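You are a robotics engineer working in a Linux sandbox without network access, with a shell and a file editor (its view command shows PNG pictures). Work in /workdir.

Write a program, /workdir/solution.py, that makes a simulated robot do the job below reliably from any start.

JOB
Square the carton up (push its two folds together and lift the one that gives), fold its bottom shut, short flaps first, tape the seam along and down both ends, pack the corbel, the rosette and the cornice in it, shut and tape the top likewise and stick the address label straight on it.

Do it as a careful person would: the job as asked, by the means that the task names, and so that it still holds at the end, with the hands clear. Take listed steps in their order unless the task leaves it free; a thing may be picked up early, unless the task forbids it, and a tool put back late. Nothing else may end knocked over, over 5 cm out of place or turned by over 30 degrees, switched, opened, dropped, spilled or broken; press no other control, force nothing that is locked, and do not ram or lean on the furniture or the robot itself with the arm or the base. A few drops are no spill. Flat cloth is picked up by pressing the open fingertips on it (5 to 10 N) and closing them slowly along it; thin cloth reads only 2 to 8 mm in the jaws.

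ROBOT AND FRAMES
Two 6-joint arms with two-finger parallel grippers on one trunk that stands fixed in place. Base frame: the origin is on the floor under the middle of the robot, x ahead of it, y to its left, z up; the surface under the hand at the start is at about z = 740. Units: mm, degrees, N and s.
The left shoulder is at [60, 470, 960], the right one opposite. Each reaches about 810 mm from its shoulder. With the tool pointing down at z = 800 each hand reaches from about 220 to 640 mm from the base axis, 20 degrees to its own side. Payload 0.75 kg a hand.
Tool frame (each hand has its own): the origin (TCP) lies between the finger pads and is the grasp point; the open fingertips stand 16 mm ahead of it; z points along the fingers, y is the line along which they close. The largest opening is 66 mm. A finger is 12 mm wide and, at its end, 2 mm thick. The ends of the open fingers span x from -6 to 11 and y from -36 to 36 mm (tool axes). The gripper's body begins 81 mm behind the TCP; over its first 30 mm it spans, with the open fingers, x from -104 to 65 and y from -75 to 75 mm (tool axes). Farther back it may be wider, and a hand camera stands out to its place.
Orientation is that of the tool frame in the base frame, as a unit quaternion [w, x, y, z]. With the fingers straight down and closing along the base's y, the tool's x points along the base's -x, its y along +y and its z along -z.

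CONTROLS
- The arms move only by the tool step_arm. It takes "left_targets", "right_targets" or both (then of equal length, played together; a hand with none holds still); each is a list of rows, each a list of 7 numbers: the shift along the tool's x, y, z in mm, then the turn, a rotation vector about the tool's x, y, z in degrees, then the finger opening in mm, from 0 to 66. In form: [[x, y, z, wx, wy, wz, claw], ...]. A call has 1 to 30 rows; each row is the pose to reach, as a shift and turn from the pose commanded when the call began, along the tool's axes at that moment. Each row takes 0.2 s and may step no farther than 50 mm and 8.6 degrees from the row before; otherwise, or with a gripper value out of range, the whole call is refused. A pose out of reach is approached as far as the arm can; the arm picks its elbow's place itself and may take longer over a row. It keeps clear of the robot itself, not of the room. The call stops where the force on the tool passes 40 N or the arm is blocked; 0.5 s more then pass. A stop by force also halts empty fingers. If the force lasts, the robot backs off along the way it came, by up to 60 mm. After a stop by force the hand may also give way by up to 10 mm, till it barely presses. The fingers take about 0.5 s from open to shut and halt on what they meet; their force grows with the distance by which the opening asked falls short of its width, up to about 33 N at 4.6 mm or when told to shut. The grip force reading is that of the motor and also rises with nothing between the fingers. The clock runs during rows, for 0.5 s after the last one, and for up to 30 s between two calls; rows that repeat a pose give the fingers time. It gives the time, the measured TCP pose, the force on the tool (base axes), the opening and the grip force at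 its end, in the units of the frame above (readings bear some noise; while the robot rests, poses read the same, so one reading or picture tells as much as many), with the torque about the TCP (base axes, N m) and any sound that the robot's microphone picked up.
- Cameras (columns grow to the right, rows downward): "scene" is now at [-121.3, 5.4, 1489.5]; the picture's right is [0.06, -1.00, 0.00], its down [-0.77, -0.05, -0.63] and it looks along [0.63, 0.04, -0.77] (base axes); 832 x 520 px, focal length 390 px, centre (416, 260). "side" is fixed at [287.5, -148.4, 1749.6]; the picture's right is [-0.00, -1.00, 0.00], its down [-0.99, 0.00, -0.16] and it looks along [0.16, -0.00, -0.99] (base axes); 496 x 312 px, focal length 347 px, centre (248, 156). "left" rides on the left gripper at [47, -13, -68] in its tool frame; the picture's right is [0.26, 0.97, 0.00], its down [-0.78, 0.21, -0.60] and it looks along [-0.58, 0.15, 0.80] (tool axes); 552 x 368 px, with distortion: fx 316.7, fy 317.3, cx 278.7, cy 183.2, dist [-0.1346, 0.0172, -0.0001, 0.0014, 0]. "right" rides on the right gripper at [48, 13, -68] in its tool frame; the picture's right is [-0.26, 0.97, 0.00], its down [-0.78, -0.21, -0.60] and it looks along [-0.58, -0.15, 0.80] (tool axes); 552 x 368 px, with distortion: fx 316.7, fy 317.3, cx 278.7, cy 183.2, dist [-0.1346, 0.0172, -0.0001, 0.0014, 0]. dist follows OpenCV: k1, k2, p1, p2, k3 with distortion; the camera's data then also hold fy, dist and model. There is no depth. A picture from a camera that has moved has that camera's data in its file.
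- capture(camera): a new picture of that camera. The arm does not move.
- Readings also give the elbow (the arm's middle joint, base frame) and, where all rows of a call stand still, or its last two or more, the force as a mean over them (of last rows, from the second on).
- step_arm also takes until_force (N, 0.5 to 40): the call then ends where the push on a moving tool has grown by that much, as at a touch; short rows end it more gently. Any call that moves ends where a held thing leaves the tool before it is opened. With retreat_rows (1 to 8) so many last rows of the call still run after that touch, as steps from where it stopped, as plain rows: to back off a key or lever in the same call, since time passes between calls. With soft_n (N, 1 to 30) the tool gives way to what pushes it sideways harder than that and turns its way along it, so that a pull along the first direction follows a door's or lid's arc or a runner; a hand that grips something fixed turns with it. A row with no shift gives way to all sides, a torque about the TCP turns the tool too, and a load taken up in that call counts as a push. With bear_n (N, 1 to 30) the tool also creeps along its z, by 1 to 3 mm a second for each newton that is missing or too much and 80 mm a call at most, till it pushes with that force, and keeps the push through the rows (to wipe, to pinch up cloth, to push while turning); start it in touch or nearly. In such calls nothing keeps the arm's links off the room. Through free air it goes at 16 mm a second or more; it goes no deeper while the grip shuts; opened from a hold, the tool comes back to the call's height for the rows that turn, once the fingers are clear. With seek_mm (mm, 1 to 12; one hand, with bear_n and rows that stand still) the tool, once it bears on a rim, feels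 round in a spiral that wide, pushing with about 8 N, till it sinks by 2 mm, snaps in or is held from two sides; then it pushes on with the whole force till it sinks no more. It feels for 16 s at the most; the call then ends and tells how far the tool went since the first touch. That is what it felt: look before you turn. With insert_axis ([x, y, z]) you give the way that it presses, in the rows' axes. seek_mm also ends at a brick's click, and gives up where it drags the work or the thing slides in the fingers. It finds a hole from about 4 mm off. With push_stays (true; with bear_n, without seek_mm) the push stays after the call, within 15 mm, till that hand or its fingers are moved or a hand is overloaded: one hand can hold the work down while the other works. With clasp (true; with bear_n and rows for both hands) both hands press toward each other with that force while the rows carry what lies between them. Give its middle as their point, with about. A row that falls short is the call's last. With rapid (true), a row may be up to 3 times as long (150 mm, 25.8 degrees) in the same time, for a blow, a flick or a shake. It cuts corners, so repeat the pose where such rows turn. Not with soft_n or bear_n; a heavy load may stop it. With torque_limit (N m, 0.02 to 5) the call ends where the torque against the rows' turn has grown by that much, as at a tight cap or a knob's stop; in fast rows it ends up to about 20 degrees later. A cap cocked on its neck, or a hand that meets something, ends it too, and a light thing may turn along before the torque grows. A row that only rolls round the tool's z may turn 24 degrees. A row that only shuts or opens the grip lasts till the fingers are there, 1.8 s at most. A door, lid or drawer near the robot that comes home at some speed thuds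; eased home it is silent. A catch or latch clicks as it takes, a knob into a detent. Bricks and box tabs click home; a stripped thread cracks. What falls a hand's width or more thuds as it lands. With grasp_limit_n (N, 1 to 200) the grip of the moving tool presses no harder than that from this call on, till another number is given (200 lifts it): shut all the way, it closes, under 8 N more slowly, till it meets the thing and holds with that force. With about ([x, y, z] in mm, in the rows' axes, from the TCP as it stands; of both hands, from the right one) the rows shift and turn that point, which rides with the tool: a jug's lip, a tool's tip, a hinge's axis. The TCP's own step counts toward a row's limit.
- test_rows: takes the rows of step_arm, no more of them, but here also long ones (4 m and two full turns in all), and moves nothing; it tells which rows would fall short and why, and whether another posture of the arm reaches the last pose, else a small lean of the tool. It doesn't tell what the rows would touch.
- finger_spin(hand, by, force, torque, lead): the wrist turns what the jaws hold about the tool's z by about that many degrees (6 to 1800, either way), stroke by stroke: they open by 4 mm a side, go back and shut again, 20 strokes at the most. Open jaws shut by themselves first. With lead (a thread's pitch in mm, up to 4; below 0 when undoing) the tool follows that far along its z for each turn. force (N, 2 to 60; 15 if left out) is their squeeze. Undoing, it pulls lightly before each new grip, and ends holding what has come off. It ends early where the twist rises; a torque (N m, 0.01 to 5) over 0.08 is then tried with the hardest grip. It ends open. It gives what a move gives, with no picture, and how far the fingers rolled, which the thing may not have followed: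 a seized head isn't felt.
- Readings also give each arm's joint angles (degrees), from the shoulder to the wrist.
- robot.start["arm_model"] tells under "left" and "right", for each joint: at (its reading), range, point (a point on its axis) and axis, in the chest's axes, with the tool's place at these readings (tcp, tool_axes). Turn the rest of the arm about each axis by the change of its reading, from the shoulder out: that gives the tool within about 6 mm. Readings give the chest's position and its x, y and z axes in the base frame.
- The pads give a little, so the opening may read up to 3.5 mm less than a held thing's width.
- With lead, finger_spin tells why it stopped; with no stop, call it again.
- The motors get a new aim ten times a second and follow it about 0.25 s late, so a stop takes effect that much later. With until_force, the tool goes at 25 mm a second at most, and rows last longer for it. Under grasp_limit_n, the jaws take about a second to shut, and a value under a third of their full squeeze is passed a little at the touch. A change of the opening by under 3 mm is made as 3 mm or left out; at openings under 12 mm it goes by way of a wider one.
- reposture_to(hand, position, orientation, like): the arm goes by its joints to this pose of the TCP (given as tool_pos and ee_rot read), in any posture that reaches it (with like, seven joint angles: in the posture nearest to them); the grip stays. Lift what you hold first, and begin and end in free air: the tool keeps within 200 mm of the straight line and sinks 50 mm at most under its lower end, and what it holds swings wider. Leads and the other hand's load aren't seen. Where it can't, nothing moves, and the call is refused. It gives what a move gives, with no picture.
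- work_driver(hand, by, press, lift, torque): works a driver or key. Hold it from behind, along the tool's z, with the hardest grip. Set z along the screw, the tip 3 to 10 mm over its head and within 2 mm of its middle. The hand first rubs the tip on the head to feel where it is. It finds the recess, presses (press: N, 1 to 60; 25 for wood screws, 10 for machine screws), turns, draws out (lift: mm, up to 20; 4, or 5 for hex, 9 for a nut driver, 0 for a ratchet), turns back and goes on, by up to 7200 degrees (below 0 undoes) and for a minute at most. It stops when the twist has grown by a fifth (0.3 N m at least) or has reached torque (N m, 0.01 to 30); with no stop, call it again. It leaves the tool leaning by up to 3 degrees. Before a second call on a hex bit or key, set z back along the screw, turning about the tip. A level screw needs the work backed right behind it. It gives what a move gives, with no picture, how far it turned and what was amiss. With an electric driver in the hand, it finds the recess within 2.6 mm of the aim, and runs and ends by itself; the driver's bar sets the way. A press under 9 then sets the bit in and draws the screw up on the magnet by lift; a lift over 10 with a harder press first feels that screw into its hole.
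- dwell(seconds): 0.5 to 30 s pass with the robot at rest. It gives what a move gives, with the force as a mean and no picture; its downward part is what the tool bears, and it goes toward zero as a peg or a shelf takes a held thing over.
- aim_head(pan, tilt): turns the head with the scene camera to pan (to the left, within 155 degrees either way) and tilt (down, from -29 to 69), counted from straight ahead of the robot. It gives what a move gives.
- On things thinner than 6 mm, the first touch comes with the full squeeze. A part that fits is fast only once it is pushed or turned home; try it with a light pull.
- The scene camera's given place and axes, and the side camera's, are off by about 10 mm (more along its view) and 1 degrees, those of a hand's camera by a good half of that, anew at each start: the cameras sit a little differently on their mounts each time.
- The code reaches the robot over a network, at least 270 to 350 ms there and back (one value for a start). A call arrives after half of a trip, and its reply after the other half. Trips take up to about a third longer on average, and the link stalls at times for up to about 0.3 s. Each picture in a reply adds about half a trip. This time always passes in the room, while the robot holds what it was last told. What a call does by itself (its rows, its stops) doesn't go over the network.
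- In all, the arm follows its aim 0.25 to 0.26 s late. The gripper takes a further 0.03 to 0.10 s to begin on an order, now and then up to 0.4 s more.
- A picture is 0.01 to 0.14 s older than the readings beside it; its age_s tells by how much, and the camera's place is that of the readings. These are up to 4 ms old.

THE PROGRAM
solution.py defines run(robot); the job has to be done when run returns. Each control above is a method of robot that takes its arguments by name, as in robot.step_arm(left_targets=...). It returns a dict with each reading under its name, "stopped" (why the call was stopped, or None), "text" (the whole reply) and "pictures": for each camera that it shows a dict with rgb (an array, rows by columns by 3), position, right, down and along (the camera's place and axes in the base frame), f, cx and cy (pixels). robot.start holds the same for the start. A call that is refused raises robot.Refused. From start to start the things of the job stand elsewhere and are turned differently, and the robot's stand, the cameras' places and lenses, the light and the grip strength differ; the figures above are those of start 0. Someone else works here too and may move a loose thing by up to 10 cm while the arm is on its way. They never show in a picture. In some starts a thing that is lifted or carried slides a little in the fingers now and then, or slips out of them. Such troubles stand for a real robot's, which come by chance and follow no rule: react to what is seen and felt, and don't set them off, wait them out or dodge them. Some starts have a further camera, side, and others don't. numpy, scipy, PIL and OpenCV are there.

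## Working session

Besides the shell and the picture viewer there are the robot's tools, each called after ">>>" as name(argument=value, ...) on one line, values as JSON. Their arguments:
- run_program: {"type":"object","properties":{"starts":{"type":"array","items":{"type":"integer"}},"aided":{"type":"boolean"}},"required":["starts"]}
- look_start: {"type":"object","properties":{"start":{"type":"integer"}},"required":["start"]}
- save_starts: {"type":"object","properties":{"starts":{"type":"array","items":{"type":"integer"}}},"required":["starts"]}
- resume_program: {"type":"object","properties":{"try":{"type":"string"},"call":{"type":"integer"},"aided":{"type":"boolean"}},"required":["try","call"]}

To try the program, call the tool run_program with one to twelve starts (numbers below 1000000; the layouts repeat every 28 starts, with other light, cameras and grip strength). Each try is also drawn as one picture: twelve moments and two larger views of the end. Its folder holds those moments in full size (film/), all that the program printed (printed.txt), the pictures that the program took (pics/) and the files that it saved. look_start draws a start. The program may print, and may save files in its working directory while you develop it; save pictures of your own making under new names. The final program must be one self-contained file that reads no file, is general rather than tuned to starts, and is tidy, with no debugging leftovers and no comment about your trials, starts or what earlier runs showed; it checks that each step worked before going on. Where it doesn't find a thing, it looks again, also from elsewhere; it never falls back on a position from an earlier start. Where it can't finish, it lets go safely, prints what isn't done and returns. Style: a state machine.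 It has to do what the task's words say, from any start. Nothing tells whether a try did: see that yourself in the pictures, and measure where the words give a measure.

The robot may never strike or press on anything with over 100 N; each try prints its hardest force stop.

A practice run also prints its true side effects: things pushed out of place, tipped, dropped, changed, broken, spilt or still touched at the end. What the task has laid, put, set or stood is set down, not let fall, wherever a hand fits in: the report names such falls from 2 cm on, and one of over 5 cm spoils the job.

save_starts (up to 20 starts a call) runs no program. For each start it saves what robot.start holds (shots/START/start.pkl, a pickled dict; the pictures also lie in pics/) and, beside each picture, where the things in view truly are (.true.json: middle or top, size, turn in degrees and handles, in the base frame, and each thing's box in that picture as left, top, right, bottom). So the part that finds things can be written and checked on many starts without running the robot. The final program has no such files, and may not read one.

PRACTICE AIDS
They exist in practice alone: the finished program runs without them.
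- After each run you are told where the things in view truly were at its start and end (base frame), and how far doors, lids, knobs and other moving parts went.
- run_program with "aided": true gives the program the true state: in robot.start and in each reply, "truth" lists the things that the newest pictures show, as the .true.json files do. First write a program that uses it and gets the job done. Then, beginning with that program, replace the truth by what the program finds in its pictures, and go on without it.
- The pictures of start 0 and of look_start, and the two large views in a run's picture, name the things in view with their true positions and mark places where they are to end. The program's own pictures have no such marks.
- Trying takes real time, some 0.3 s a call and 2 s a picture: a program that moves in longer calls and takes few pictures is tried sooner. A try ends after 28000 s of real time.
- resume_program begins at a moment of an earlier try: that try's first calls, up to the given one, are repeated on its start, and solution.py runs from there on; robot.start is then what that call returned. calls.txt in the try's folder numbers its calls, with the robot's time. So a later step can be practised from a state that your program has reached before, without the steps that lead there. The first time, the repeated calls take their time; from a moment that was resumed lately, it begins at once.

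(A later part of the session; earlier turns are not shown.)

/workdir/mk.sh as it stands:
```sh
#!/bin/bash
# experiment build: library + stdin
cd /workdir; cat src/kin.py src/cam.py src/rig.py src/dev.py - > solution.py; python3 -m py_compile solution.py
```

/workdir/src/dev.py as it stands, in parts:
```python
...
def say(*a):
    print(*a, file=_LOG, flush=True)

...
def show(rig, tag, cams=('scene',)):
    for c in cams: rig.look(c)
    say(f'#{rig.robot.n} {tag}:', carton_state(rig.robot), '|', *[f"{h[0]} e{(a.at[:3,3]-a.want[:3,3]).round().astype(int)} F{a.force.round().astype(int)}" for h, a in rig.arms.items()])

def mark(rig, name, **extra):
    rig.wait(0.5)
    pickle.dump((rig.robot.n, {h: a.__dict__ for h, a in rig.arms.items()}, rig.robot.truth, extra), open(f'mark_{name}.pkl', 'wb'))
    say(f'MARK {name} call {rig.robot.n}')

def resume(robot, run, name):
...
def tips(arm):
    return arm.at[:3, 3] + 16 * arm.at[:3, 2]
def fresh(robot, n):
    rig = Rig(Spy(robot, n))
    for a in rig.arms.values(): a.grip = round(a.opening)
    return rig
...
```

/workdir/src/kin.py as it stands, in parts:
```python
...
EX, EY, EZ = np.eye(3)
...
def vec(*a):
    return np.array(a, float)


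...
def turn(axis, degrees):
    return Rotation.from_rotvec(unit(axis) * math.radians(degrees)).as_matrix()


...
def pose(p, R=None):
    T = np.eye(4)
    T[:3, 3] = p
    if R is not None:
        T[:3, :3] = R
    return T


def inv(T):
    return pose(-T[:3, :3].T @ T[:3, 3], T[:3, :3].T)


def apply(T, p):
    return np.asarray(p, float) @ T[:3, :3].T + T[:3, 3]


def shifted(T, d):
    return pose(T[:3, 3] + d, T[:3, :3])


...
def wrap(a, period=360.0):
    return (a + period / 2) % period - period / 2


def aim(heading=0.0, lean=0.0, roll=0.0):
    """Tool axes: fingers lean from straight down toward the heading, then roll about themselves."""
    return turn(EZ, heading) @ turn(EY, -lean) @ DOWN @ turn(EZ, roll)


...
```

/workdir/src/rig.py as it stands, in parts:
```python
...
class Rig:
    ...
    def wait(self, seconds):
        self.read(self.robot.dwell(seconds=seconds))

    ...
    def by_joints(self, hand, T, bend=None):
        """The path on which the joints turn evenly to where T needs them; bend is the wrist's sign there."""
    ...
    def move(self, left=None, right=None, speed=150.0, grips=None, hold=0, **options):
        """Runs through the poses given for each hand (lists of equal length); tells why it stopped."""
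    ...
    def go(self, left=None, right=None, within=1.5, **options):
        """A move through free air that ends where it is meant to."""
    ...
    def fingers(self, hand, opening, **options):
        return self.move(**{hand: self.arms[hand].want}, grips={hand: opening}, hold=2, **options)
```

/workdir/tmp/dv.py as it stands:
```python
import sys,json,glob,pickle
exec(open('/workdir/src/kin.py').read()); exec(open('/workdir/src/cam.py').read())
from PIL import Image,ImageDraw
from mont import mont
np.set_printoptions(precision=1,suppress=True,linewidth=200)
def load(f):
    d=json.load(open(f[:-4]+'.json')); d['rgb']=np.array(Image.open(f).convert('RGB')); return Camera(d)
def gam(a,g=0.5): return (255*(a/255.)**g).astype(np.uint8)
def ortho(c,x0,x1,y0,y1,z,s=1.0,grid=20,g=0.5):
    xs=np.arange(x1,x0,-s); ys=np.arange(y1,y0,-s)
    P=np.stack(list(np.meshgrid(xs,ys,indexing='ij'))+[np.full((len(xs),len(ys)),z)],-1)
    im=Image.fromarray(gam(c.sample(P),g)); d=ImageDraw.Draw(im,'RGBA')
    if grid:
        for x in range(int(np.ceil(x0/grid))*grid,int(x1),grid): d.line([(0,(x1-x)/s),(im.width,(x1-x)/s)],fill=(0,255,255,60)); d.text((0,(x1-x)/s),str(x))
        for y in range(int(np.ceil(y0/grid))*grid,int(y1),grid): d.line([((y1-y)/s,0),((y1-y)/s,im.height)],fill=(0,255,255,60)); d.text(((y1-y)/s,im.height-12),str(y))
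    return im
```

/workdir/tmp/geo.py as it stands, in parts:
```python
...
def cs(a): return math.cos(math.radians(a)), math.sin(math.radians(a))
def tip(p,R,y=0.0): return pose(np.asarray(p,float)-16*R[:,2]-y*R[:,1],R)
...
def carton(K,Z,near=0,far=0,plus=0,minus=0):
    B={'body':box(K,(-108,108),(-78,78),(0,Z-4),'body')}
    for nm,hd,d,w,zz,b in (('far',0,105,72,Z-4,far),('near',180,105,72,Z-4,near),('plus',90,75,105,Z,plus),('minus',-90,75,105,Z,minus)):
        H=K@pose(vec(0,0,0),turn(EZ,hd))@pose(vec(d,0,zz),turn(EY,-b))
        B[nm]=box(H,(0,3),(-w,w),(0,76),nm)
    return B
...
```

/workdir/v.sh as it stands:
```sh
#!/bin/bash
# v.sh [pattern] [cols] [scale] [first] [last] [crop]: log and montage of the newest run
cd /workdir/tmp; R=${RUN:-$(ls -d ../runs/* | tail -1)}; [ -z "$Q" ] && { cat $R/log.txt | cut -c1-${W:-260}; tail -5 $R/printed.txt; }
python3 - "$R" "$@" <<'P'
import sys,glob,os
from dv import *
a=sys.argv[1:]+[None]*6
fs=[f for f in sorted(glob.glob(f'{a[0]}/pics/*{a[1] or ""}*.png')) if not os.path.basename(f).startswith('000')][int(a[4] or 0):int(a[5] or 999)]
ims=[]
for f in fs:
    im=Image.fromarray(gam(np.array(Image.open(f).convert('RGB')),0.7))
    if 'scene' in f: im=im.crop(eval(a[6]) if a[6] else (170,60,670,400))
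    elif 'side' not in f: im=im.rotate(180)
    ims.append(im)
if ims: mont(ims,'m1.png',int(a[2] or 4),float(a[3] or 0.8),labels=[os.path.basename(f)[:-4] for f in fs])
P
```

```bash
cd /workdir
cat >> src/dev.py <<'E'
def stood2(rig):
    t = rig.robot.truth
    F, B = vec(*t['carton']['centre']), vec(*t['carton back wall']['centre'])
    h = wrap(t['carton']['yaw'] + 65, 180) - 65
    return pose([*((F + B) / 2)[:2], 740.0], turn(EZ, h)), h
E
cat > tmp/run.py <<'E'
def run(robot):
    rig=fresh(robot,85); L,R=rig.left,rig.right
    rig.move(shifted(L.want,vec(-20,60,120)),shifted(R.want,vec(0,-60,80)))
    rig.go(left=rig.by_joints('left',tip([330,250,1020],aim(-60,30))))
    show(rig,'clear')
    B=vec(*rig.robot.truth['carton back wall']['centre']); h0=rig.robot.truth['carton']['yaw']+90
    v=vec(*cs(h0),0); p0=B-38*v; H=25; p1=vec(385,-110,902)+76.5*vec(*cs(H),0)
    R0=aim(h0,90,-90)
    rig.go(right=rig.by_joints('right',tip(p0-110*v+vec(0,-40,90),R0)),grips={'right':40})
    rig.go(right=tip(p0-105*v,R0))
    rig.go(right=tip(p0,R0),speed=80)
    rig.fingers('right',0); show(rig,'grip'); say(R.opening)
    def P(s): return tip(p0*(1-s)+p1*s+vec(0,0,70*math.sin(math.pi*s)**.6+15*s),aim(h0+(H-h0)*s,90*min(1,max(0,1-(s-.1)/.8)),-90))
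    rig.move(right=[P(s) for s in np.linspace(0,1,21)[1:]],speed=100)
    rig.go(right=R.want)
    rig.move(right=tip(p1,aim(H,0,-90)),speed=30); show(rig,'down')
    rig.fingers('right',30); rig.move(right=[shifted(R.want,vec(0,0,40)),tip(p1+vec(0,0,110),aim(H,15,-90))],speed=80); 
    rig.go(right=rig.by_joints('right',tip([400,-300,1020],aim(25,10))))
    show(rig,'stood')
    mark(rig,'stood')
    K,h=stood2(rig); say(K[:3,3],h)
    Z=172
    def kp(s,n,z,hd,lean,roll,y=0): return tip(apply(K,vec(s,n,Z+z)),aim(h+hd,lean,roll),y)
    def kv(*a): return K[:3,:3]@vec(*a)
    def arc(b,r,off):
        c,s=cs(b); return r*s-off*c, r*c+off*s
    def near(b,r,off=8,up=0):
        d,z=arc(b,r,off); return kp(-105+d,-20,z-4+up,0,45,0)
    rig.go(rig.by_joints('left',near(35,58,30,50)),rig.by_joints('right',kp(106.5,25,100,90,0,0)),grips={'left':30,'right':50})
    rig.go(near(35,58,20),kp(106.5,25,-16,90,0,0),speed=100)
    rig.fingers('right',0); R.push=vec(0,0,-3); rig.move(right=R.want,hold=1); show(rig,'pinch',('right','scene'))
    for bs in ((45,60),(75,90)):
        c,s=cs(bs[-1]); L.push=kv(c,0,-s)*3
        rig.move([near(b,58-(b-35)/3,4) for b in bs],speed=50); show(rig,f'near{bs[-1]}')
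    L.push=vec(0,0,-10); rig.move(L.want,hold=2); show(rig,'press',('left','scene'))
    say(apply(inv(K),tips(R)),apply(inv(K),tips(L)),stood2(rig))
    mark(rig,'near',K=K,h=h)
E
./mk.sh < tmp/run.py
```

```text
(no output)
```

>>> resume_program(try="runs/017_start15", call=85, aided=true)

```text
start 15: the program ran to its end; ended at 216 s after 48 calls; force stops 0; side effects: sample carton right is still touched; sample carton left bottom is still touched; picture: runs/024_start15/film.png
truly, at the start (base frame, mm): corbel middle [631.0, -51.0, 765.0], turned -94.0 degrees; carton inside top [398.0, -140.0, 818.0], turned -90.0 degrees; rosette middle [560.0, 111.0, 751.0], turned -10.0 degrees; cornice middle [644.0, -221.0, 757.0], turned -154.0 degrees; address label middle [635.0, -365.0, 815.0], turned -90.0 degrees; mould stock middle [485.0, 760.0, 811.0], turned -90.0 degrees; mould slipper middle [405.0, 560.0, 800.0], turned -90.0 degrees; zinc cornice profile middle [485.0, 820.0, 794.0], turned -90.0 degrees; carton back bottom flap middle [354.0, -290.0, 751.0], turned to 0.0 degrees (shut 90.0, open 0.0); carton back wall middle [440.0, -290.0, 751.0], turned to 178.0 degrees (shut 90.0, open 0.0); packing piece middle [420.0, 880.0, 805.0], turned -90.0 degrees; carton back top flap middle [526.0, -290.0, 751.0], turned to 0.0 degrees (shut 90.0, open 0.0); red tape gun middle [449.0, -521.0, 769.0], turned 2.0 degrees; carton front bottom flap middle [354.0, -140.0, 742.0], turned to 0.0 degrees (shut 90.0, open 0.0); red pillar middle [455.0, 360.0, 784.0], turned -90.0 degrees; carton left bottom flap middle [358.0, -110.0, 748.0], turned to 0.0 degrees (shut 90.0, open 0.0)
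truly, at the end (base frame, mm): carton middle [303.0, -144.0, 864.0], turned -58.0 degrees; corbel middle [631.0, -51.0, 765.0], turned -94.0 degrees; carton inside top [369.0, -104.0, 906.0], turned -58.0 degrees; rosette middle [560.0, 111.0, 751.0], turned -10.0 degrees; cornice middle [644.0, -221.0, 757.0], turned -154.0 degrees; address label middle [635.0, -365.0, 815.0], turned -90.0 degrees; carton left bottom flap middle [332.0, -52.0, 921.0], turned to 70.4 degrees (shut 90.0, open 0.0); carton right bottom flap middle [428.0, -202.0, 946.0], turned to -0.0 degrees (shut 90.0, open 0.0); carton right wall middle [428.0, -202.0, 864.0], turned to 83.8 degrees (shut 90.0, open 0.0); carton left wall middle [317.0, -19.0, 864.0], turned to 83.8 degrees (shut 90.0, open 0.0); carton front bottom flap middle [297.0, -148.0, 949.0], turned to -11.9 degrees (shut 90.0, open 0.0); carton back bottom flap middle [442.0, -78.0, 950.0], turned to 0.1 degrees (shut 90.0, open 0.0); carton back wall middle [442.0, -78.0, 864.0], turned to 96.2 degrees (shut 90.0, open 0.0); carton right top flap middle [428.0, -202.0, 781.0], turned to -0.0 degrees (shut 90.0, open 0.0); carton left top flap middle [317.0, -20.0, 781.0], turned to 0.0 degrees (shut 90.0, open 0.0); carton back top flap middle [441.0, -78.0, 778.0], turned to 0.8 degrees (shut 90.0, open 0.0)
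truly, parts that move: carton back bottom flap turns from 90 (shut) to 0 (open) degrees: 0 at the start, 0 to 0.1 on the way, 0.1 at the end; carton back wall turns from 90 (shut) to 0 (open) degrees: 178 at the start, 96.2 to 178 on the way, 96.2 at the end; carton back top flap turns from 90 (shut) to 0 (open) degrees: 0 at the start, 0 to 0.8 on the way, 0.8 at the end; carton front bottom flap turns from 90 (shut) to 0 (open) degrees: 0 at the start, -11.9 to 0 on the way, -11.9 at the end; carton left bottom flap turns from 90 (shut) to 0 (open) degrees: 0 at the start, 0 to 70.4 on the way, 70.4 at the end; carton right wall turns from 90 (shut) to 0 (open) degrees: 83.4 at the start, 80.9 to 83.8 on the way, 83.8 at the end; carton right top flap turns from 90 (shut) to 0 (open) degrees: -0 at the start, -0 to -0 on the way, -0 at the end; carton right bottom flap turns from 90 (shut) to 0 (open) degrees: -0 at the start, -0 to -0 on the way, -0 at the end
```

```bash
cd /workdir; ./v.sh "" 3 0.8 2
```

```text
#92 clear: c[472, -30, 743] y-105.0 t1 L=83? B=97 R=83 b[41? -0 -2? 0 ] t[- -0 0? 0 ]  | l e[ 0  0 -2] F[-5  3 -2] r e[ 1 -2 16] F[ 2  1 -2]
#103 grip: c[473, -23, 747] y-106.0 t2 L=83 B=97 R=83 b[41 -0 -3 0 ] t[0 -0 0? 0 ]  | l e[ 2  1 -1] F[0 0 2] r e[0 1 1] F[2 4 0]
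2.9
#109 down: c[308, -123, 865] y-66.0 t90 L=82 B=98 R=82 b[40 -0 -4 0 ] t[0 -0 0? 0 ]  | l e[ 2  1 -1] F[ 0 -1  1] r e[0 0 3] F[14 14  5]
#115 stood: c[309, -124, 864] y-66.0 t90 L=82? B=98 R=82 b[40? -0 -4 0 ] t[0? -0 0? 0? ]  | l e[ 2  1 -1] F[-1  0  0] r e[ 1 -1  0] F[-6 -4 -3]
MARK stood call 116
[ 382.5 -102.5  740. ] -66.0
#125 pinch: c[300, -136, 864] y-59.0 t90 L=81 B=99 R=81 b[40 -0 -5 0 ] t[0 -0 0? 0 ]  | l e[-1  0  0] F[ 1 -1  4] r e[ 0 -1 -1] F[-7 -5  8]
#127 near60: c[302, -141, 864] y-58.0 t90 L=82 B=98 R=82 b[57 -0 -8 0 ] t[0 -0 0? 1 ]  | l e[-3  0  1] F[-9 15  9] r e[ 1 -2 -1] F[-6 -6  9]
#129 near90: c[303, -144, 864] y-58.0 t90 L=84 B=96 R=84 b[68 -0 -10 0 ] t[0 -0 0? 1 ]  | l e[ 1 -4 19] F[-4  8 23] r e[ 2 -3 -1] F[-3 -5 10]
#132 press: c[303, -144, 864] y-58.0 t90 L=84 B=96 R=84 b[70 -0 -12 0 ] t[0 -0 0? 1 ]  | l e[ 1 -4 17] F[-4  9 31] r e[ 2 -3 -1] F[-3 -4 10]
[110.4  25.6 154.7] [-60.8 -20.9 189.9] (array([[   0.5,    0.8,    0. ,  372.5],
       [  -0.8,    0.5,    0. , -111. ],
       [   0. ,    0. ,    1. ,  740. ],
       [   0. ,    0. ,    0. ,    1. ]]), -58.0)
MARK near call 133
```

View /workdir/tmp/m1.png

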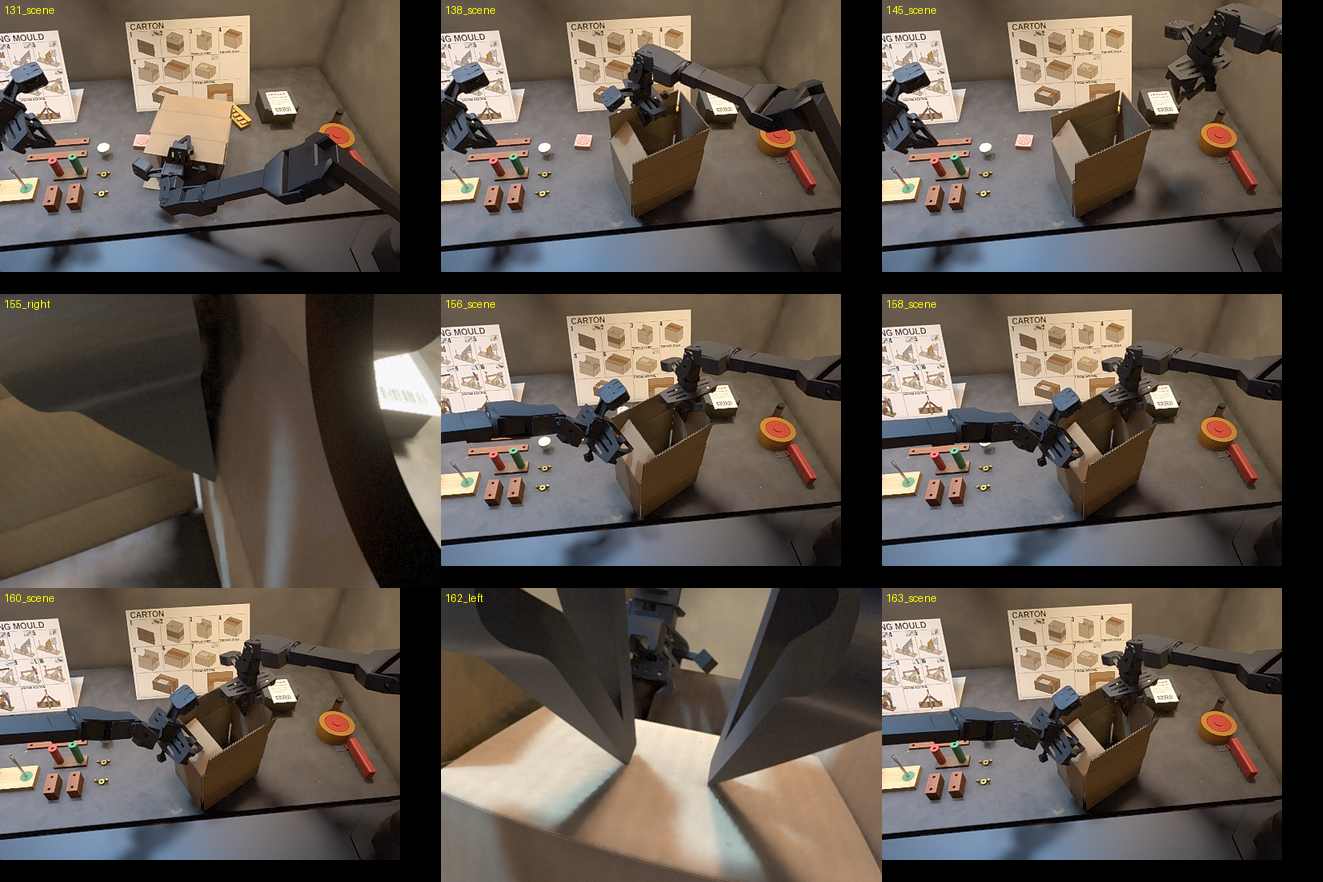

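```bash
cd /workdir; cat > tmp/run.py <<'E'
def run(robot):
    rig=fresh(robot,85); L,R=rig.left,rig.right
    rig.move(shifted(L.want,vec(-20,60,120)),shifted(R.want,vec(0,-60,80)))
    rig.go(left=rig.by_joints('left',tip([330,250,1020],aim(-60,30))))
    show(rig,'clear')
    B=vec(*rig.robot.truth['carton back wall']['centre']); h0=rig.robot.truth['carton']['yaw']+90
    v=vec(*cs(h0),0); p0=B-38*v; H=25; p1=vec(385,-110,902)+76.5*vec(*cs(H),0)
    R0=aim(h0,90,-90)
    rig.go(right=rig.by_joints('right',tip(p0-110*v+vec(0,-40,90),R0)),grips={'right':40})
    rig.go(right=tip(p0-105*v,R0))
    rig.go(right=tip(p0,R0),speed=80)
    rig.fingers('right',0)
    def P(s): return tip(p0*(1-s)+p1*s+vec(0,0,70*math.sin(math.pi*s)**.6+15*s),aim(h0+(H-h0)*s,90*min(1,max(0,1-(s-.1)/.8)),-90))
    rig.move(right=[P(s) for s in np.linspace(0,1,21)[1:]],speed=100)
    rig.go(right=R.want)
    rig.move(right=tip(p1,aim(H,0,-90)),speed=30); show(rig,'down')
    mark(rig,'down')
    Bc=vec(*rig.robot.truth['carton back wall']['centre']); h=rig.robot.truth['carton']['yaw']
    K=pose(vec(*Bc[:2],740)-76.5*vec(*cs(h+90),0),turn(EZ,h)); say(K[:3,3],h)
    Z=172
    def kp(s,n,z,hd,lean,roll,y=0): return tip(apply(K,vec(s,n,Z+z)),aim(h+hd,lean,roll),y)
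    def kv(*a): return K[:3,:3]@vec(*a)
    def arc(b,r,off):
        c,s=cs(b); return r*s-off*c, r*c+off*s
    def near(b,r,off=8,up=0):
        d,z=arc(b,r,off); return kp(-105+d,-35,z-4+up,0,55,0)
    rig.go(rig.by_joints('left',near(30,55,60,20)),grips={'left':30})
    rig.go(near(30,55,25),speed=100); show(rig,'ready')
    for bs in ((40,55),(70,),(80,),(90,)):
        c,s=cs(bs[-1]); L.push=kv(c,0,-s)*3; R.push=kv(-2,0,0)
        rig.move([near(b,55-(b-35)/5,4) for b in bs],R.want,speed=50); show(rig,f'near{bs[-1]}')
    L.push=vec(0,0,-10); rig.move(L.want,hold=2); show(rig,'press',('left','scene'))
    R.push=vec(0,0,0); rig.fingers('right',30); rig.move(right=[shifted(R.want,vec(0,0,40)),tip(p1+vec(0,0,110),aim(H,15,-90))],speed=80); 
    show(rig,'let go')
    mark(rig,'near',K=K,h=h)
E
./mk.sh < tmp/run.py
```

```text
(no output)
```

>>> resume_program(try="runs/017_start15", call=85, aided=true)

```text
start 15: the program ran to its end; ended at 207 s after 47 calls; force stops 0; side effects: sample carton left bottom is still touched; sample carton front bottom is still touched; picture: runs/025_start15/film.png
truly, at the start (base frame, mm): corbel middle [631.0, -51.0, 765.0], turned -94.0 degrees; carton inside top [398.0, -140.0, 818.0], turned -90.0 degrees; rosette middle [560.0, 111.0, 751.0], turned -10.0 degrees; cornice middle [644.0, -221.0, 757.0], turned -154.0 degrees; address label middle [635.0, -365.0, 815.0], turned -90.0 degrees; mould stock middle [485.0, 760.0, 811.0], turned -90.0 degrees; mould slipper middle [405.0, 560.0, 800.0], turned -90.0 degrees; zinc cornice profile middle [485.0, 820.0, 794.0], turned -90.0 degrees; carton back bottom flap middle [354.0, -290.0, 751.0], turned to 0.0 degrees (shut 90.0, open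 0.0); carton back wall middle [440.0, -290.0, 751.0], turned to 178.0 degrees (shut 90.0, open 0.0); packing piece middle [420.0, 880.0, 805.0], turned -90.0 degrees; carton back top flap middle [526.0, -290.0, 751.0], turned to 0.0 degrees (shut 90.0, open 0.0); red tape gun middle [449.0, -521.0, 769.0], turned 2.0 degrees; carton front bottom flap middle [354.0, -140.0, 742.0], turned to 0.0 degrees (shut 90.0, open 0.0); red pillar middle [455.0, 360.0, 784.0], turned -90.0 degrees; carton left bottom flap middle [358.0, -110.0, 748.0], turned to 0.0 degrees (shut 90.0, open 0.0)
truly, at the end (base frame, mm): carton middle [304.0, -129.0, 865.0], turned -64.0 degrees; corbel middle [631.0, -51.0, 765.0], turned -94.0 degrees; carton inside top [373.0, -95.0, 907.0], turned -64.0 degrees; rosette middle [560.0, 111.0, 751.0], turned -10.0 degrees; cornice middle [644.0, -221.0, 757.0], turned -154.0 degrees; address label middle [635.0, -365.0, 815.0], turned -90.0 degrees; carton left bottom flap middle [342.0, -34.0, 891.0], turned to 116.4 degrees (shut 90.0, open 0.0); carton left wall middle [329.0, -3.0, 864.0], turned to 87.1 degrees (shut 90.0, open 0.0); carton back bottom flap middle [445.0, -68.0, 951.0], turned to 0.1 degrees (shut 90.0, open 0.0); carton front bottom flap middle [302.0, -129.0, 951.0], turned to -2.7 degrees (shut 90.0, open 0.0); carton left top flap middle [329.0, -4.0, 781.0], turned to 0.0 degrees (shut 90.0, open 0.0); carton back wall middle [446.0, -69.0, 865.0], turned to 92.9 degrees (shut 90.0, open 0.0); carton front top flap middle [307.0, -129.0, 778.0], turned to 3.1 degrees (shut 90.0, open 0.0); carton right bottom flap middle [421.0, -195.0, 948.0], turned to -0.0 degrees (shut 90.0, open 0.0); carton right wall middle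 [422.0, -195.0, 866.0], turned to 87.1 degrees (shut 90.0, open 0.0); carton back top flap middle [446.0, -70.0, 779.0], turned to -0.1 degrees (shut 90.0, open 0.0)
truly, parts that move: carton back bottom flap turns from 90 (shut) to 0 (open) degrees: 0 at the start, 0 to 0.2 on the way, 0.1 at the end; carton back wall turns from 90 (shut) to 0 (open) degrees: 178 at the start, 92.6 to 178 on the way, 92.9 at the end; carton back top flap turns from 90 (shut) to 0 (open) degrees: 0 at the start, -0.1 to 0 on the way, -0.1 at the end; carton front bottom flap turns from 90 (shut) to 0 (open) degrees: 0 at the start, -3.5 to 0 on the way, -2.7 at the end; carton left bottom flap turns from 90 (shut) to 0 (open) degrees: 0 at the start, 0 to 116.4 on the way, 116.4 at the end; carton right wall turns from 90 (shut) to 0 (open) degrees: 83.4 at the start, 82.2 to 87.4 on the way, 87.1 at the end; carton right top flap turns from 90 (shut) to 0 (open) degrees: -0 at the start, -0 to -0 on the way, -0 at the end; carton right bottom flap turns from 90 (shut) to 0 (open) degrees: -0 at the start, -0 to -0 on the way, -0 at the end
```

```bash
cd /workdir; ./v.sh "" 3 0.7 3
```

```text
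#92 clear: c[472, -30, 743] y-105.0 t1 L=83? B=97 R=83 b[41? -0 -2? 0 ] t[- -0 0? 0 ]  | l e[ 0 -1  0] F[-6  4 -4] r e[ 1 -2 16] F[ 2  1 -2]
#108 down: c[308, -122, 865] y-66.0 t90 L=82 B=98 R=82 b[40 -0 -3 0 ] t[0 -0 0? 0 ]  | l e[ 3 -1  2] F[-1  1  0] r e[0 0 3] F[14 13  4]
MARK down call 109
[ 385.1 -109.1  740. ] -66.0
#117 ready: c[307, -122, 865] y-66.0 t90 L=82 B=98 R=82 b[40 -0 -4 0 ] t[0 -0 0? 0 ]  | l e[ 0 -1  1] F[ 0 -1 -3] r e[ 0 -1  3] F[ 5  6 -1]
#119 near55: c[308, -131, 864] y-64.0 t89 L=87 B=93 R=87 b[69 -0 -2 0 ] t[0 -0? 1 0 ]  | l e[ 0  0 -4] F[-4 10  6] r e[-5  4  4] F[ 2  0 -3]
#121 near70: c[308, -133, 864] y-64.0 t89 L=87 B=93 R=87 b[83 -0 -2 0 ] t[0 -0? 0 0 ]  | l e[-1  0 -3] F[-4  7  7] r e[-5  4  4] F[ 2  0 -3]
#123 near80: c[308, -133, 864] y-64.0 t89 L=87 B=93 R=87 b[94 -0 -2 0 ] t[0 -0? 0 0 ]  | l e[ 0  0 -4] F[0 5 6] r e[-5  5  4] F[ 2  1 -2]
#125 near90: c[308, -133, 864] y-64.0 t89 L=87 B=93 R=87 b[103 -0 -2 0 ] t[0 -0? 1 0 ]  | l e[ 0  0 -6] F[2 0 3] r e[-6  5  4] F[ 1  1 -2]
#128 press: c[305, -130, 865] y-64.0 t89 L=87 B=93 R=87 b[116 -0 -2 0 ] t[0 -0? 2 0 ]  | l e[ -2   4 -20] F[ 0  1 10] r e[-8  7  4] F[ 1  2 -4]
#131 let go: c[305, -129, 865] y-64.0 t90 L=87 B=93 R=87 b[116 -0 -3 0 ] t[0 -0? 3 -0 ]  | l e[ -3   5 -21] F[ 0  2 10] r e[-3  1  2] F[13 14  4]
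MARK near call 132
```

```bash
cd /workdir
cat > tmp/run.py <<'E'
def run(robot):
    rig,x=resume(robot,'025','near'); L,R=rig.left,rig.right
    rig.go(right=rig.by_joints('right',tip([400,-350,1020],aim(25,10))))
    K,h=stood2(rig); Z=172
    def kp(s,n,z,hd,lean,roll,y=0): return tip(apply(K,vec(s,n,Z+z)),aim(h+hd,lean,roll),y)
    def kv(*a): return K[:3,:3]@vec(*a)
    def arc(b,r,off):
        c,s=cs(b); return r*s-off*c, r*c+off*s
    def near(b,r,lean,off=8,up=0):
        d,z=arc(b,r,off); return kp(-105+d,0,z-4+up,0,lean,0)
    L.push=vec(0,0,0)
    rig.move([near(b,45,55) for b in (100,80,60,40)]+[near(30,45,55,20)],speed=50); show(rig,'rest116')
    for top in (135,160):
        rig.move([near(b,45,l) for b,l in ((50,40),(70,25),(90,10),(110,0))],speed=50); show(rig,'110')
        L.push=vec(0,0,-3)
        rig.move([near(b,45,0) for b in np.linspace(110,top,4)],speed=40); show(rig,f'{top}',('left','scene'))
        L.push=vec(0,0,0)
        rig.move([near(b,45,l) for b,l in ((110,0),(90,10),(70,25),(50,40),(30,50))],speed=50); show(rig,'rest')
        rig.wait(10); show(rig,'later')
E
./mk.sh < tmp/run.py
```

```text
(no output)
```

>>> resume_program(try="runs/025_start15", call=132, aided=true)

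```text
start 15: the program crashed; ended at 217 s after 5 calls; force stops 0; side effects: none; picture: runs/026_start15/film.png
truly, at the start (base frame, mm): corbel middle [631.0, -51.0, 765.0], turned -94.0 degrees; carton inside top [398.0, -140.0, 818.0], turned -90.0 degrees; rosette middle [560.0, 111.0, 751.0], turned -10.0 degrees; cornice middle [644.0, -221.0, 757.0], turned -154.0 degrees; address label middle [635.0, -365.0, 815.0], turned -90.0 degrees; mould stock middle [485.0, 760.0, 811.0], turned -90.0 degrees; mould slipper middle [405.0, 560.0, 800.0], turned -90.0 degrees; zinc cornice profile middle [485.0, 820.0, 794.0], turned -90.0 degrees; carton back bottom flap middle [354.0, -290.0, 751.0], turned to 0.0 degrees (shut 90.0, open 0.0); carton back wall middle [440.0, -290.0, 751.0], turned to 178.0 degrees (shut 90.0, open 0.0); packing piece middle [420.0, 880.0, 805.0], turned -90.0 degrees; carton back top flap middle [526.0, -290.0, 751.0], turned to 0.0 degrees (shut 90.0, open 0.0); red tape gun middle [449.0, -521.0, 769.0], turned 2.0 degrees; carton front bottom flap middle [354.0, -140.0, 742.0], turned to 0.0 degrees (shut 90.0, open 0.0); red pillar middle [455.0, 360.0, 784.0], turned -90.0 degrees; carton left bottom flap middle [358.0, -110.0, 748.0], turned to 0.0 degrees (shut 90.0, open 0.0)
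truly, at the end (base frame, mm): carton middle [305.0, -128.0, 864.0], turned -64.0 degrees; corbel middle [631.0, -51.0, 765.0], turned -94.0 degrees; carton inside top [374.0, -95.0, 906.0], turned -64.0 degrees; rosette middle [560.0, 111.0, 751.0], turned -10.0 degrees; cornice middle [644.0, -221.0, 757.0], turned -154.0 degrees; address label middle [635.0, -365.0, 815.0], turned -90.0 degrees; carton left bottom flap middle [344.0, -36.0, 899.0], turned to 103.8 degrees (shut 90.0, open 0.0); carton left wall middle [329.0, -2.0, 864.0], turned to 87.3 degrees (shut 90.0, open 0.0); carton front bottom flap middle [304.0, -129.0, 950.0], turned to -1.4 degrees (shut 90.0, open 0.0); carton back bottom flap middle [446.0, -67.0, 950.0], turned to 0.1 degrees (shut 90.0, open 0.0); carton back wall middle [446.0, -67.0, 864.0], turned to 92.7 degrees (shut 90.0, open 0.0); carton left top flap middle [329.0, -2.0, 782.0], turned to 0.0 degrees (shut 90.0, open 0.0); carton right bottom flap middle [422.0, -194.0, 946.0], turned to -0.0 degrees (shut 90.0, open 0.0); carton front top flap middle [306.0, -128.0, 778.0], turned to 1.4 degrees (shut 90.0, open 0.0); carton right wall middle [423.0, -194.0, 864.0], turned to 87.3 degrees (shut 90.0, open 0.0); carton back top flap middle [446.0, -67.0, 778.0], turned to -0.0 degrees (shut 90.0, open 0.0)
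truly, parts that move: carton back bottom flap turns from 90 (shut) to 0 (open) degrees: 0 at the start, 0 to 0.2 on the way, 0.1 at the end; carton back wall turns from 90 (shut) to 0 (open) degrees: 178 at the start, 92.6 to 178 on the way, 92.7 at the end; carton back top flap turns from 90 (shut) to 0 (open) degrees: 0 at the start, -0.1 to 0 on the way, -0 at the end; carton front bottom flap turns from 90 (shut) to 0 (open) degrees: 0 at the start, -3.5 to 0 on the way, -1.4 at the end; carton left bottom flap turns from 90 (shut) to 0 (open) degrees: 0 at the start, 0 to 116.6 on the way, 103.8 at the end; carton right wall turns from 90 (shut) to 0 (open) degrees: 83.4 at the start, 82.2 to 87.4 on the way, 87.3 at the end; carton right top flap turns from 90 (shut) to 0 (open) degrees: -0 at the start, -0 to -0 on the way, -0 at the end; carton right bottom flap turns from 90 (shut) to 0 (open) degrees: -0 at the start, -0 to -0 on the way, -0 at the end
Traceback (most recent call last):
  File "solution.py", line 513, in run
    rig.move([near(b,45,l) for b,l in ((50,40),(70,25),(90,10),(110,0))],speed=50); show(rig,'110')
    ~~~~~~~~^^^^^^^^^^^^^^^^^^^^^^^^^^^^^^^^^^^^^^^^^^^^^^^^^^^^^^^^^^^^^^^^^^^^^^
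  File "solution.py", line 346, in move
    stop = self.send({h: r[i:i + size] for h, r in rows.items()}, options)
  File "solution.py", line 472, in send_logged
    stop = _send(self, rows, options)
  File "solution.py", line 352, in send
    orders = {h: [self.arms[h].order(T) for T in r] for h, r in rows.items()}
                  ~~~~~~~~~~~~~~~~~~^^^
  File "solution.py", line 241, in order
    raise Trouble(f"the {self.hand} hand cannot reach {np.round(T[:3, 3])}")
<run_path>.Trouble: the left hand cannot reach [339. -25. 952.]
```

```bash
cd /workdir; ./v.sh "" 4 0.7 0
```

```text
#137 rest116: c[305, -128, 864] y-64.0 t90 L=87 B=93 R=87 b[104 -0 -1 0 ] t[0 -0? 1 -0 ]  | l e[-5 -2 -2] F[ 5 -9 -4] r e[ 0 -2  0] F[-5 -2 -3]
    orders = {h: [self.arms[h].order(T) for T in r] for h, r in rows.items()}
                  ~~~~~~~~~~~~~~~~~~^^^
  File "solution.py", line 241, in order
    raise Trouble(f"the {self.hand} hand cannot reach {np.round(T[:3, 3])}")
<run_path>.Trouble: the left hand cannot reach [339. -25. 952.]
```

```bash
cd /workdir; cat > tmp/run.py <<'E'
def run(robot):
    rig,x=resume(robot,'025','near'); L,R=rig.left,rig.right
    rig.go(right=rig.by_joints('right',tip([400,-350,1020],aim(25,10))))
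    K,h=stood2(rig); Z=172
    def kp(s,n,z,hd,lean,roll,y=0): return tip(apply(K,vec(s,n,Z+z)),aim(h+hd,lean,roll),y)
    def kv(*a): return K[:3,:3]@vec(*a)
    def arc(b,r,off):
        c,s=cs(b); return r*s-off*c, r*c+off*s
    L.push=vec(0,0,0)
    rig.move([kp(-70,0,15,0,55,0),kp(-95,0,15,0,60,0)],speed=50); show(rig,'rest116')
    L.push=vec(0,0,-8); rig.move(kp(-95,0,0,0,60,0),speed=50); show(rig,'L holds')
    def far(b,r,lean,off=4,up=0):
        d,z=arc(b,r,off); return kp(105-d,0,z-4+up,180,lean,-90)
    rig.go(right=rig.by_joints('right',far(0,50,20,40,50)),grips={'right':0}); say(R.q)
    rig.go(right=far(0,50,20,25))
    for top in (120,140,165):
        for b,l in ((30,20),(60,15),(90,5)):
            c,s=cs(b); R.push=kv(-c,0,-s)*2.5
            rig.move(right=[far(b-15,50,l),far(b,50,l)],speed=50)
        show(rig,'90')
        rig.move(right=[far(b,50,0 if b<130 else 130-b*1.0) if 0 else far(b,50,0) for b in np.linspace(90,top,5)],speed=40); show(rig,f'{top}',('right','scene'))
        R.push=vec(0,0,0)
        rig.move(right=[far(b,50,l) for b,l in ((110,0),(90,5),(60,15),(30,20))],speed=50); show(rig,'rest')
        rig.wait(10); show(rig,'later')
E
./mk.sh < tmp/run.py
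```

```text
(no output)
```

>>> resume_program(try="runs/025_start15", call=132, aided=true)

```text
start 15: the program crashed; ended at 218 s after 7 calls; force stops 0; side effects: sample carton left bottom is still touched; sample carton front bottom is still touched; picture: runs/027_start15/film.png
truly, at the start (base frame, mm): corbel middle [631.0, -51.0, 765.0], turned -94.0 degrees; carton inside top [398.0, -140.0, 818.0], turned -90.0 degrees; rosette middle [560.0, 111.0, 751.0], turned -10.0 degrees; cornice middle [644.0, -221.0, 757.0], turned -154.0 degrees; address label middle [635.0, -365.0, 815.0], turned -90.0 degrees; mould stock middle [485.0, 760.0, 811.0], turned -90.0 degrees; mould slipper middle [405.0, 560.0, 800.0], turned -90.0 degrees; zinc cornice profile middle [485.0, 820.0, 794.0], turned -90.0 degrees; carton back bottom flap middle [354.0, -290.0, 751.0], turned to 0.0 degrees (shut 90.0, open 0.0); carton back wall middle [440.0, -290.0, 751.0], turned to 178.0 degrees (shut 90.0, open 0.0); packing piece middle [420.0, 880.0, 805.0], turned -90.0 degrees; carton back top flap middle [526.0, -290.0, 751.0], turned to 0.0 degrees (shut 90.0, open 0.0); red tape gun middle [449.0, -521.0, 769.0], turned 2.0 degrees; carton front bottom flap middle [354.0, -140.0, 742.0], turned to 0.0 degrees (shut 90.0, open 0.0); red pillar middle [455.0, 360.0, 784.0], turned -90.0 degrees; carton left bottom flap middle [358.0, -110.0, 748.0], turned to 0.0 degrees (shut 90.0, open 0.0)
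truly, at the end (base frame, mm): carton middle [291.0, -95.0, 886.0], turned -64.0 degrees; corbel middle [631.0, -51.0, 765.0], turned -94.0 degrees; carton inside top [356.0, -51.0, 925.0], turned -64.0 degrees; rosette middle [560.0, 111.0, 751.0], turned -10.0 degrees; cornice middle [644.0, -221.0, 757.0], turned -154.0 degrees; address label middle [635.0, -365.0, 815.0], turned -90.0 degrees; carton left bottom flap middle [326.0, 4.0, 897.0], turned to 110.9 degrees (shut 90.0, open 0.0); carton left wall middle [316.0, 29.0, 859.0], turned to 87.2 degrees (shut 90.0, open 0.0); carton front bottom flap middle [281.0, -75.0, 969.0], turned to -1.1 degrees (shut 90.0, open 0.0); carton back bottom flap middle [423.0, -13.0, 969.0], turned to 0.1 degrees (shut 90.0, open 0.0); carton back wall middle [432.0, -33.0, 886.0], turned to 92.8 degrees (shut 90.0, open 0.0); carton front top flap middle [300.0, -114.0, 802.0], turned to 1.0 degrees (shut 90.0, open 0.0); carton back top flap middle [440.0, -54.0, 802.0], turned to 0.4 degrees (shut 90.0, open 0.0); carton right bottom flap middle [398.0, -138.0, 992.0], turned to -0.0 degrees (shut 90.0, open 0.0); carton right wall middle [407.0, -157.0, 913.0], turned to 87.2 degrees (shut 90.0, open 0.0); carton right top flap middle [415.0, -176.0, 833.0], turned to -0.0 degrees (shut 90.0, open 0.0)
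truly, parts that move: carton back bottom flap turns from 90 (shut) to 0 (open) degrees: 0 at the start, 0 to 0.1 on the way, 0.1 at the end; carton back wall turns from 90 (shut) to 0 (open) degrees: 178 at the start, 92.6 to 178 on the way, 92.8 at the end; carton back top flap turns from 90 (shut) to 0 (open) degrees: 0 at the start, -0.1 to 0.4 on the way, 0.4 at the end; carton front bottom flap turns from 90 (shut) to 0 (open) degrees: 0 at the start, -2.7 to 0 on the way, -1.1 at the end; carton left bottom flap turns from 90 (shut) to 0 (open) degrees: 0 at the start, 0 to 116.6 on the way, 110.9 at the end; carton left wall turns from 90 (shut) to 0 (open) degrees: 87.1 at the start, 87.1 to 87.4 on the way, 87.2 at the end; carton left top flap turns from 90 (shut) to 0 (open) degrees: 0 at the start, 0 to 0 on the way, 0 at the end; carton front top flap turns from 90 (shut) to 0 (open) degrees: 3.1 at the start, 1 to 3.1 on the way, 1 at the end
Traceback (most recent call last):
  File "solution.py", line 513, in run
    rig.go(right=rig.by_joints('right',far(0,50,20,40,50)),grips={'right':0}); say(R.q)
                 ~~~~~~~~~~~~~^^^^^^^^^^^^^^^^^^^^^^^^^^^^
  File "solution.py", line 316, in by_joints
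    raise Trouble(f"the {hand} hand cannot reach {np.round(T[:3, 3])}")
<run_path>.Trouble: the right hand cannot reach [ 441. -234. 1023.]
```

```bash
cd /workdir; ./v.sh "" 4 0.7 0
```

```text
    136 left hand out of reach, approached as far as the arm can: row 6 (row 6: the arm can't take that pose from this posture; short by 5.0 mm and 2.0 degrees)
#137 rest116: c[304, -127, 864] y-64.0 t90 L=87 B=93 R=87 b[97 -0 -1 0 ] t[0 -0? 1 -0 ]  | l e[0 0 0] F[  5 -10  -5] r e[ 0 -1 -1] F[-4 -2 -2]
#139 L holds: c[291, -95, 886] y-64.0 t91 L=87 B=93 R=87 b[111 -0 -1 0 ] t[0? -0 1 0 ]  | l e[ -1   5 -10] F[ 2 -4  6] r e[ 0 -1  0] F[-5 -1 -1]
    rig.go(right=rig.by_joints('right',far(0,50,20,40,50)),grips={'right':0}); say(R.q)
                 ~~~~~~~~~~~~~^^^^^^^^^^^^^^^^^^^^^^^^^^^^
  File "solution.py", line 316, in by_joints
    raise Trouble(f"the {hand} hand cannot reach {np.round(T[:3, 3])}")
<run_path>.Trouble: the right hand cannot reach [ 441. -234. 1023.]
```

```bash
cd /workdir
cat > tmp/run.py <<'E'
def run(robot):
    rig,x=resume(robot,'025','near'); L,R=rig.left,rig.right
    rig.go(right=rig.by_joints('right',tip([400,-350,1020],aim(25,10))))
    K,h=stood2(rig); Z=172
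    def kp(s,n,z,hd,lean,roll,y=0): return tip(apply(K,vec(s,n,Z+z)),aim(h+hd,lean,roll),y)
    def kv(*a): return K[:3,:3]@vec(*a)
    def arc(b,r,off):
        c,s=cs(b); return r*s-off*c, r*c+off*s
    L.push=vec(0,0,0)
    rig.go([kp(-75,-30,15,0,45,0),kp(-110,-30,100,0,35,0),kp(-110,76,100,0,35,0)],speed=80,grips={'left':30}); show(rig,'rest116')
    rig.go([kp(-70,76,40,0,35,0),kp(-60,76,-10,0,35,0)],speed=80); rig.fingers('left',0); show(rig,'L holds')
    def far(b,r,lean,off=4,up=0):
        d,z=arc(b,r,off); return kp(105-d,0,z-4+up,90,lean,0)
    rig.go(right=rig.by_joints('right',far(0,50,0,30,40)),grips={'right':0}); say(R.q)
    rig.go(right=far(0,50,0,25))
    for top in (120,140,165):
        for b,l in ((30,0),(60,0),(90,0)):
            c,s=cs(b); R.push=kv(-c,0,-s)*2.5
            rig.move(right=[far(b-15,50,l),far(b,50,l)],speed=50)
        show(rig,'90')
        c,s=cs(top); R.push=kv(-c,0,-s)*2.5
        rig.move(right=[far(b,50,0) for b in np.linspace(90,top,5)],speed=40); show(rig,f'{top}',('right','scene'))
        R.push=vec(0,0,0)
        rig.move(right=[far(b,50,0) for b in (110,90,60,30)],speed=50); show(rig,'rest')
        rig.wait(10); show(rig,'later')
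E
./mk.sh < tmp/run.py
```

```text
(no output)
```

>>> resume_program(try="runs/025_start15", call=132, aided=true)

```text
start 15: the program crashed; ended at 214 s after 3 calls; force stops 0; side effects: sample carton left bottom is still touched; sample carton front bottom is still touched; picture: runs/028_start15/film.png
truly, at the start (base frame, mm): corbel middle [631.0, -51.0, 765.0], turned -94.0 degrees; carton inside top [398.0, -140.0, 818.0], turned -90.0 degrees; rosette middle [560.0, 111.0, 751.0], turned -10.0 degrees; cornice middle [644.0, -221.0, 757.0], turned -154.0 degrees; address label middle [635.0, -365.0, 815.0], turned -90.0 degrees; mould stock middle [485.0, 760.0, 811.0], turned -90.0 degrees; mould slipper middle [405.0, 560.0, 800.0], turned -90.0 degrees; zinc cornice profile middle [485.0, 820.0, 794.0], turned -90.0 degrees; carton back bottom flap middle [354.0, -290.0, 751.0], turned to 0.0 degrees (shut 90.0, open 0.0); carton back wall middle [440.0, -290.0, 751.0], turned to 178.0 degrees (shut 90.0, open 0.0); packing piece middle [420.0, 880.0, 805.0], turned -90.0 degrees; carton back top flap middle [526.0, -290.0, 751.0], turned to 0.0 degrees (shut 90.0, open 0.0); red tape gun middle [449.0, -521.0, 769.0], turned 2.0 degrees; carton front bottom flap middle [354.0, -140.0, 742.0], turned to 0.0 degrees (shut 90.0, open 0.0); red pillar middle [455.0, 360.0, 784.0], turned -90.0 degrees; carton left bottom flap middle [358.0, -110.0, 748.0], turned to 0.0 degrees (shut 90.0, open 0.0)
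truly, at the end (base frame, mm): carton middle [304.0, -129.0, 865.0], turned -64.0 degrees; corbel middle [631.0, -51.0, 765.0], turned -94.0 degrees; carton inside top [373.0, -95.0, 907.0], turned -64.0 degrees; rosette middle [560.0, 111.0, 751.0], turned -10.0 degrees; cornice middle [644.0, -221.0, 757.0], turned -154.0 degrees; address label middle [635.0, -365.0, 815.0], turned -90.0 degrees; carton left bottom flap middle [342.0, -34.0, 891.0], turned to 116.6 degrees (shut 90.0, open 0.0); carton left wall middle [328.0, -3.0, 864.0], turned to 87.1 degrees (shut 90.0, open 0.0); carton front bottom flap middle [302.0, -129.0, 951.0], turned to -2.7 degrees (shut 90.0, open 0.0); carton left top flap middle [329.0, -4.0, 781.0], turned to 0.0 degrees (shut 90.0, open 0.0); carton back wall middle [446.0, -69.0, 865.0], turned to 92.9 degrees (shut 90.0, open 0.0); carton back bottom flap middle [445.0, -68.0, 951.0], turned to 0.1 degrees (shut 90.0, open 0.0); carton front top flap middle [307.0, -129.0, 779.0], turned to 3.1 degrees (shut 90.0, open 0.0); carton right wall middle [422.0, -195.0, 866.0], turned to 87.1 degrees (shut 90.0, open 0.0); carton right bottom flap middle [421.0, -194.0, 948.0], turned to -0.0 degrees (shut 90.0, open 0.0); carton back top flap middle [446.0, -70.0, 779.0], turned to -0.1 degrees (shut 90.0, open 0.0)
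truly, parts that move: carton back bottom flap turns from 90 (shut) to 0 (open) degrees: 0 at the start, 0 to 0.1 on the way, 0.1 at the end; carton back wall turns from 90 (shut) to 0 (open) degrees: 178 at the start, 92.9 to 178 on the way, 92.9 at the end; carton back top flap turns from 90 (shut) to 0 (open) degrees: 0 at the start, -0.1 to 0 on the way, -0.1 at the end; carton front bottom flap turns from 90 (shut) to 0 (open) degrees: 0 at the start, -2.7 to 0 on the way, -2.7 at the end; carton left bottom flap turns from 90 (shut) to 0 (open) degrees: 0 at the start, 0 to 116.6 on the way, 116.6 at the end; carton left wall turns from 90 (shut) to 0 (open) degrees: 87.1 at the start, 87.1 to 87.1 on the way, 87.1 at the end; carton left top flap turns from 90 (shut) to 0 (open) degrees: 0 at the start, 0 to 0 on the way, 0 at the end; carton front top flap turns from 90 (shut) to 0 (open) degrees: 3.1 at the start, 3.1 to 3.1 on the way, 3.1 at the end
Traceback (most recent call last):
  File "solution.py", line 509, in run
    rig.go([kp(-75,-30,15,0,45,0),kp(-110,-30,100,0,35,0),kp(-110,76,100,0,35,0)],speed=80,grips={'left':30}); show(rig,'rest116')
    ~~~~~~^^^^^^^^^^^^^^^^^^^^^^^^^^^^^^^^^^^^^^^^^^^^^^^^^^^^^^^^^^^^^^^^^^^^^^^^^^^^^^^^^^^^^^^^^^^^^^^^^^^
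  File "solution.py", line 392, in go
    stop = self.move(left, right, **options)
  File "solution.py", line 346, in move
    stop = self.send({h: r[i:i + size] for h, r in rows.items()}, options)
  File "solution.py", line 472, in send_logged
    stop = _send(self, rows, options)
  File "solution.py", line 352, in send
    orders = {h: [self.arms[h].order(T) for T in r] for h, r in rows.items()}
                  ~~~~~~~~~~~~~~~~~~^^^
  File "solution.py", line 241, in order
    raise Trouble(f"the {self.hand} hand cannot reach {np.round(T[:3, 3])}")
<run_path>.Trouble: the left hand cannot reach [310. -35. 938.]
```

```bash
cd /workdir; ./v.sh "" 4 0.7 0
```

```text
    orders = {h: [self.arms[h].order(T) for T in r] for h, r in rows.items()}
                  ~~~~~~~~~~~~~~~~~~^^^
  File "solution.py", line 241, in order
    raise Trouble(f"the {self.hand} hand cannot reach {np.round(T[:3, 3])}")
<run_path>.Trouble: the left hand cannot reach [310. -35. 938.]
```

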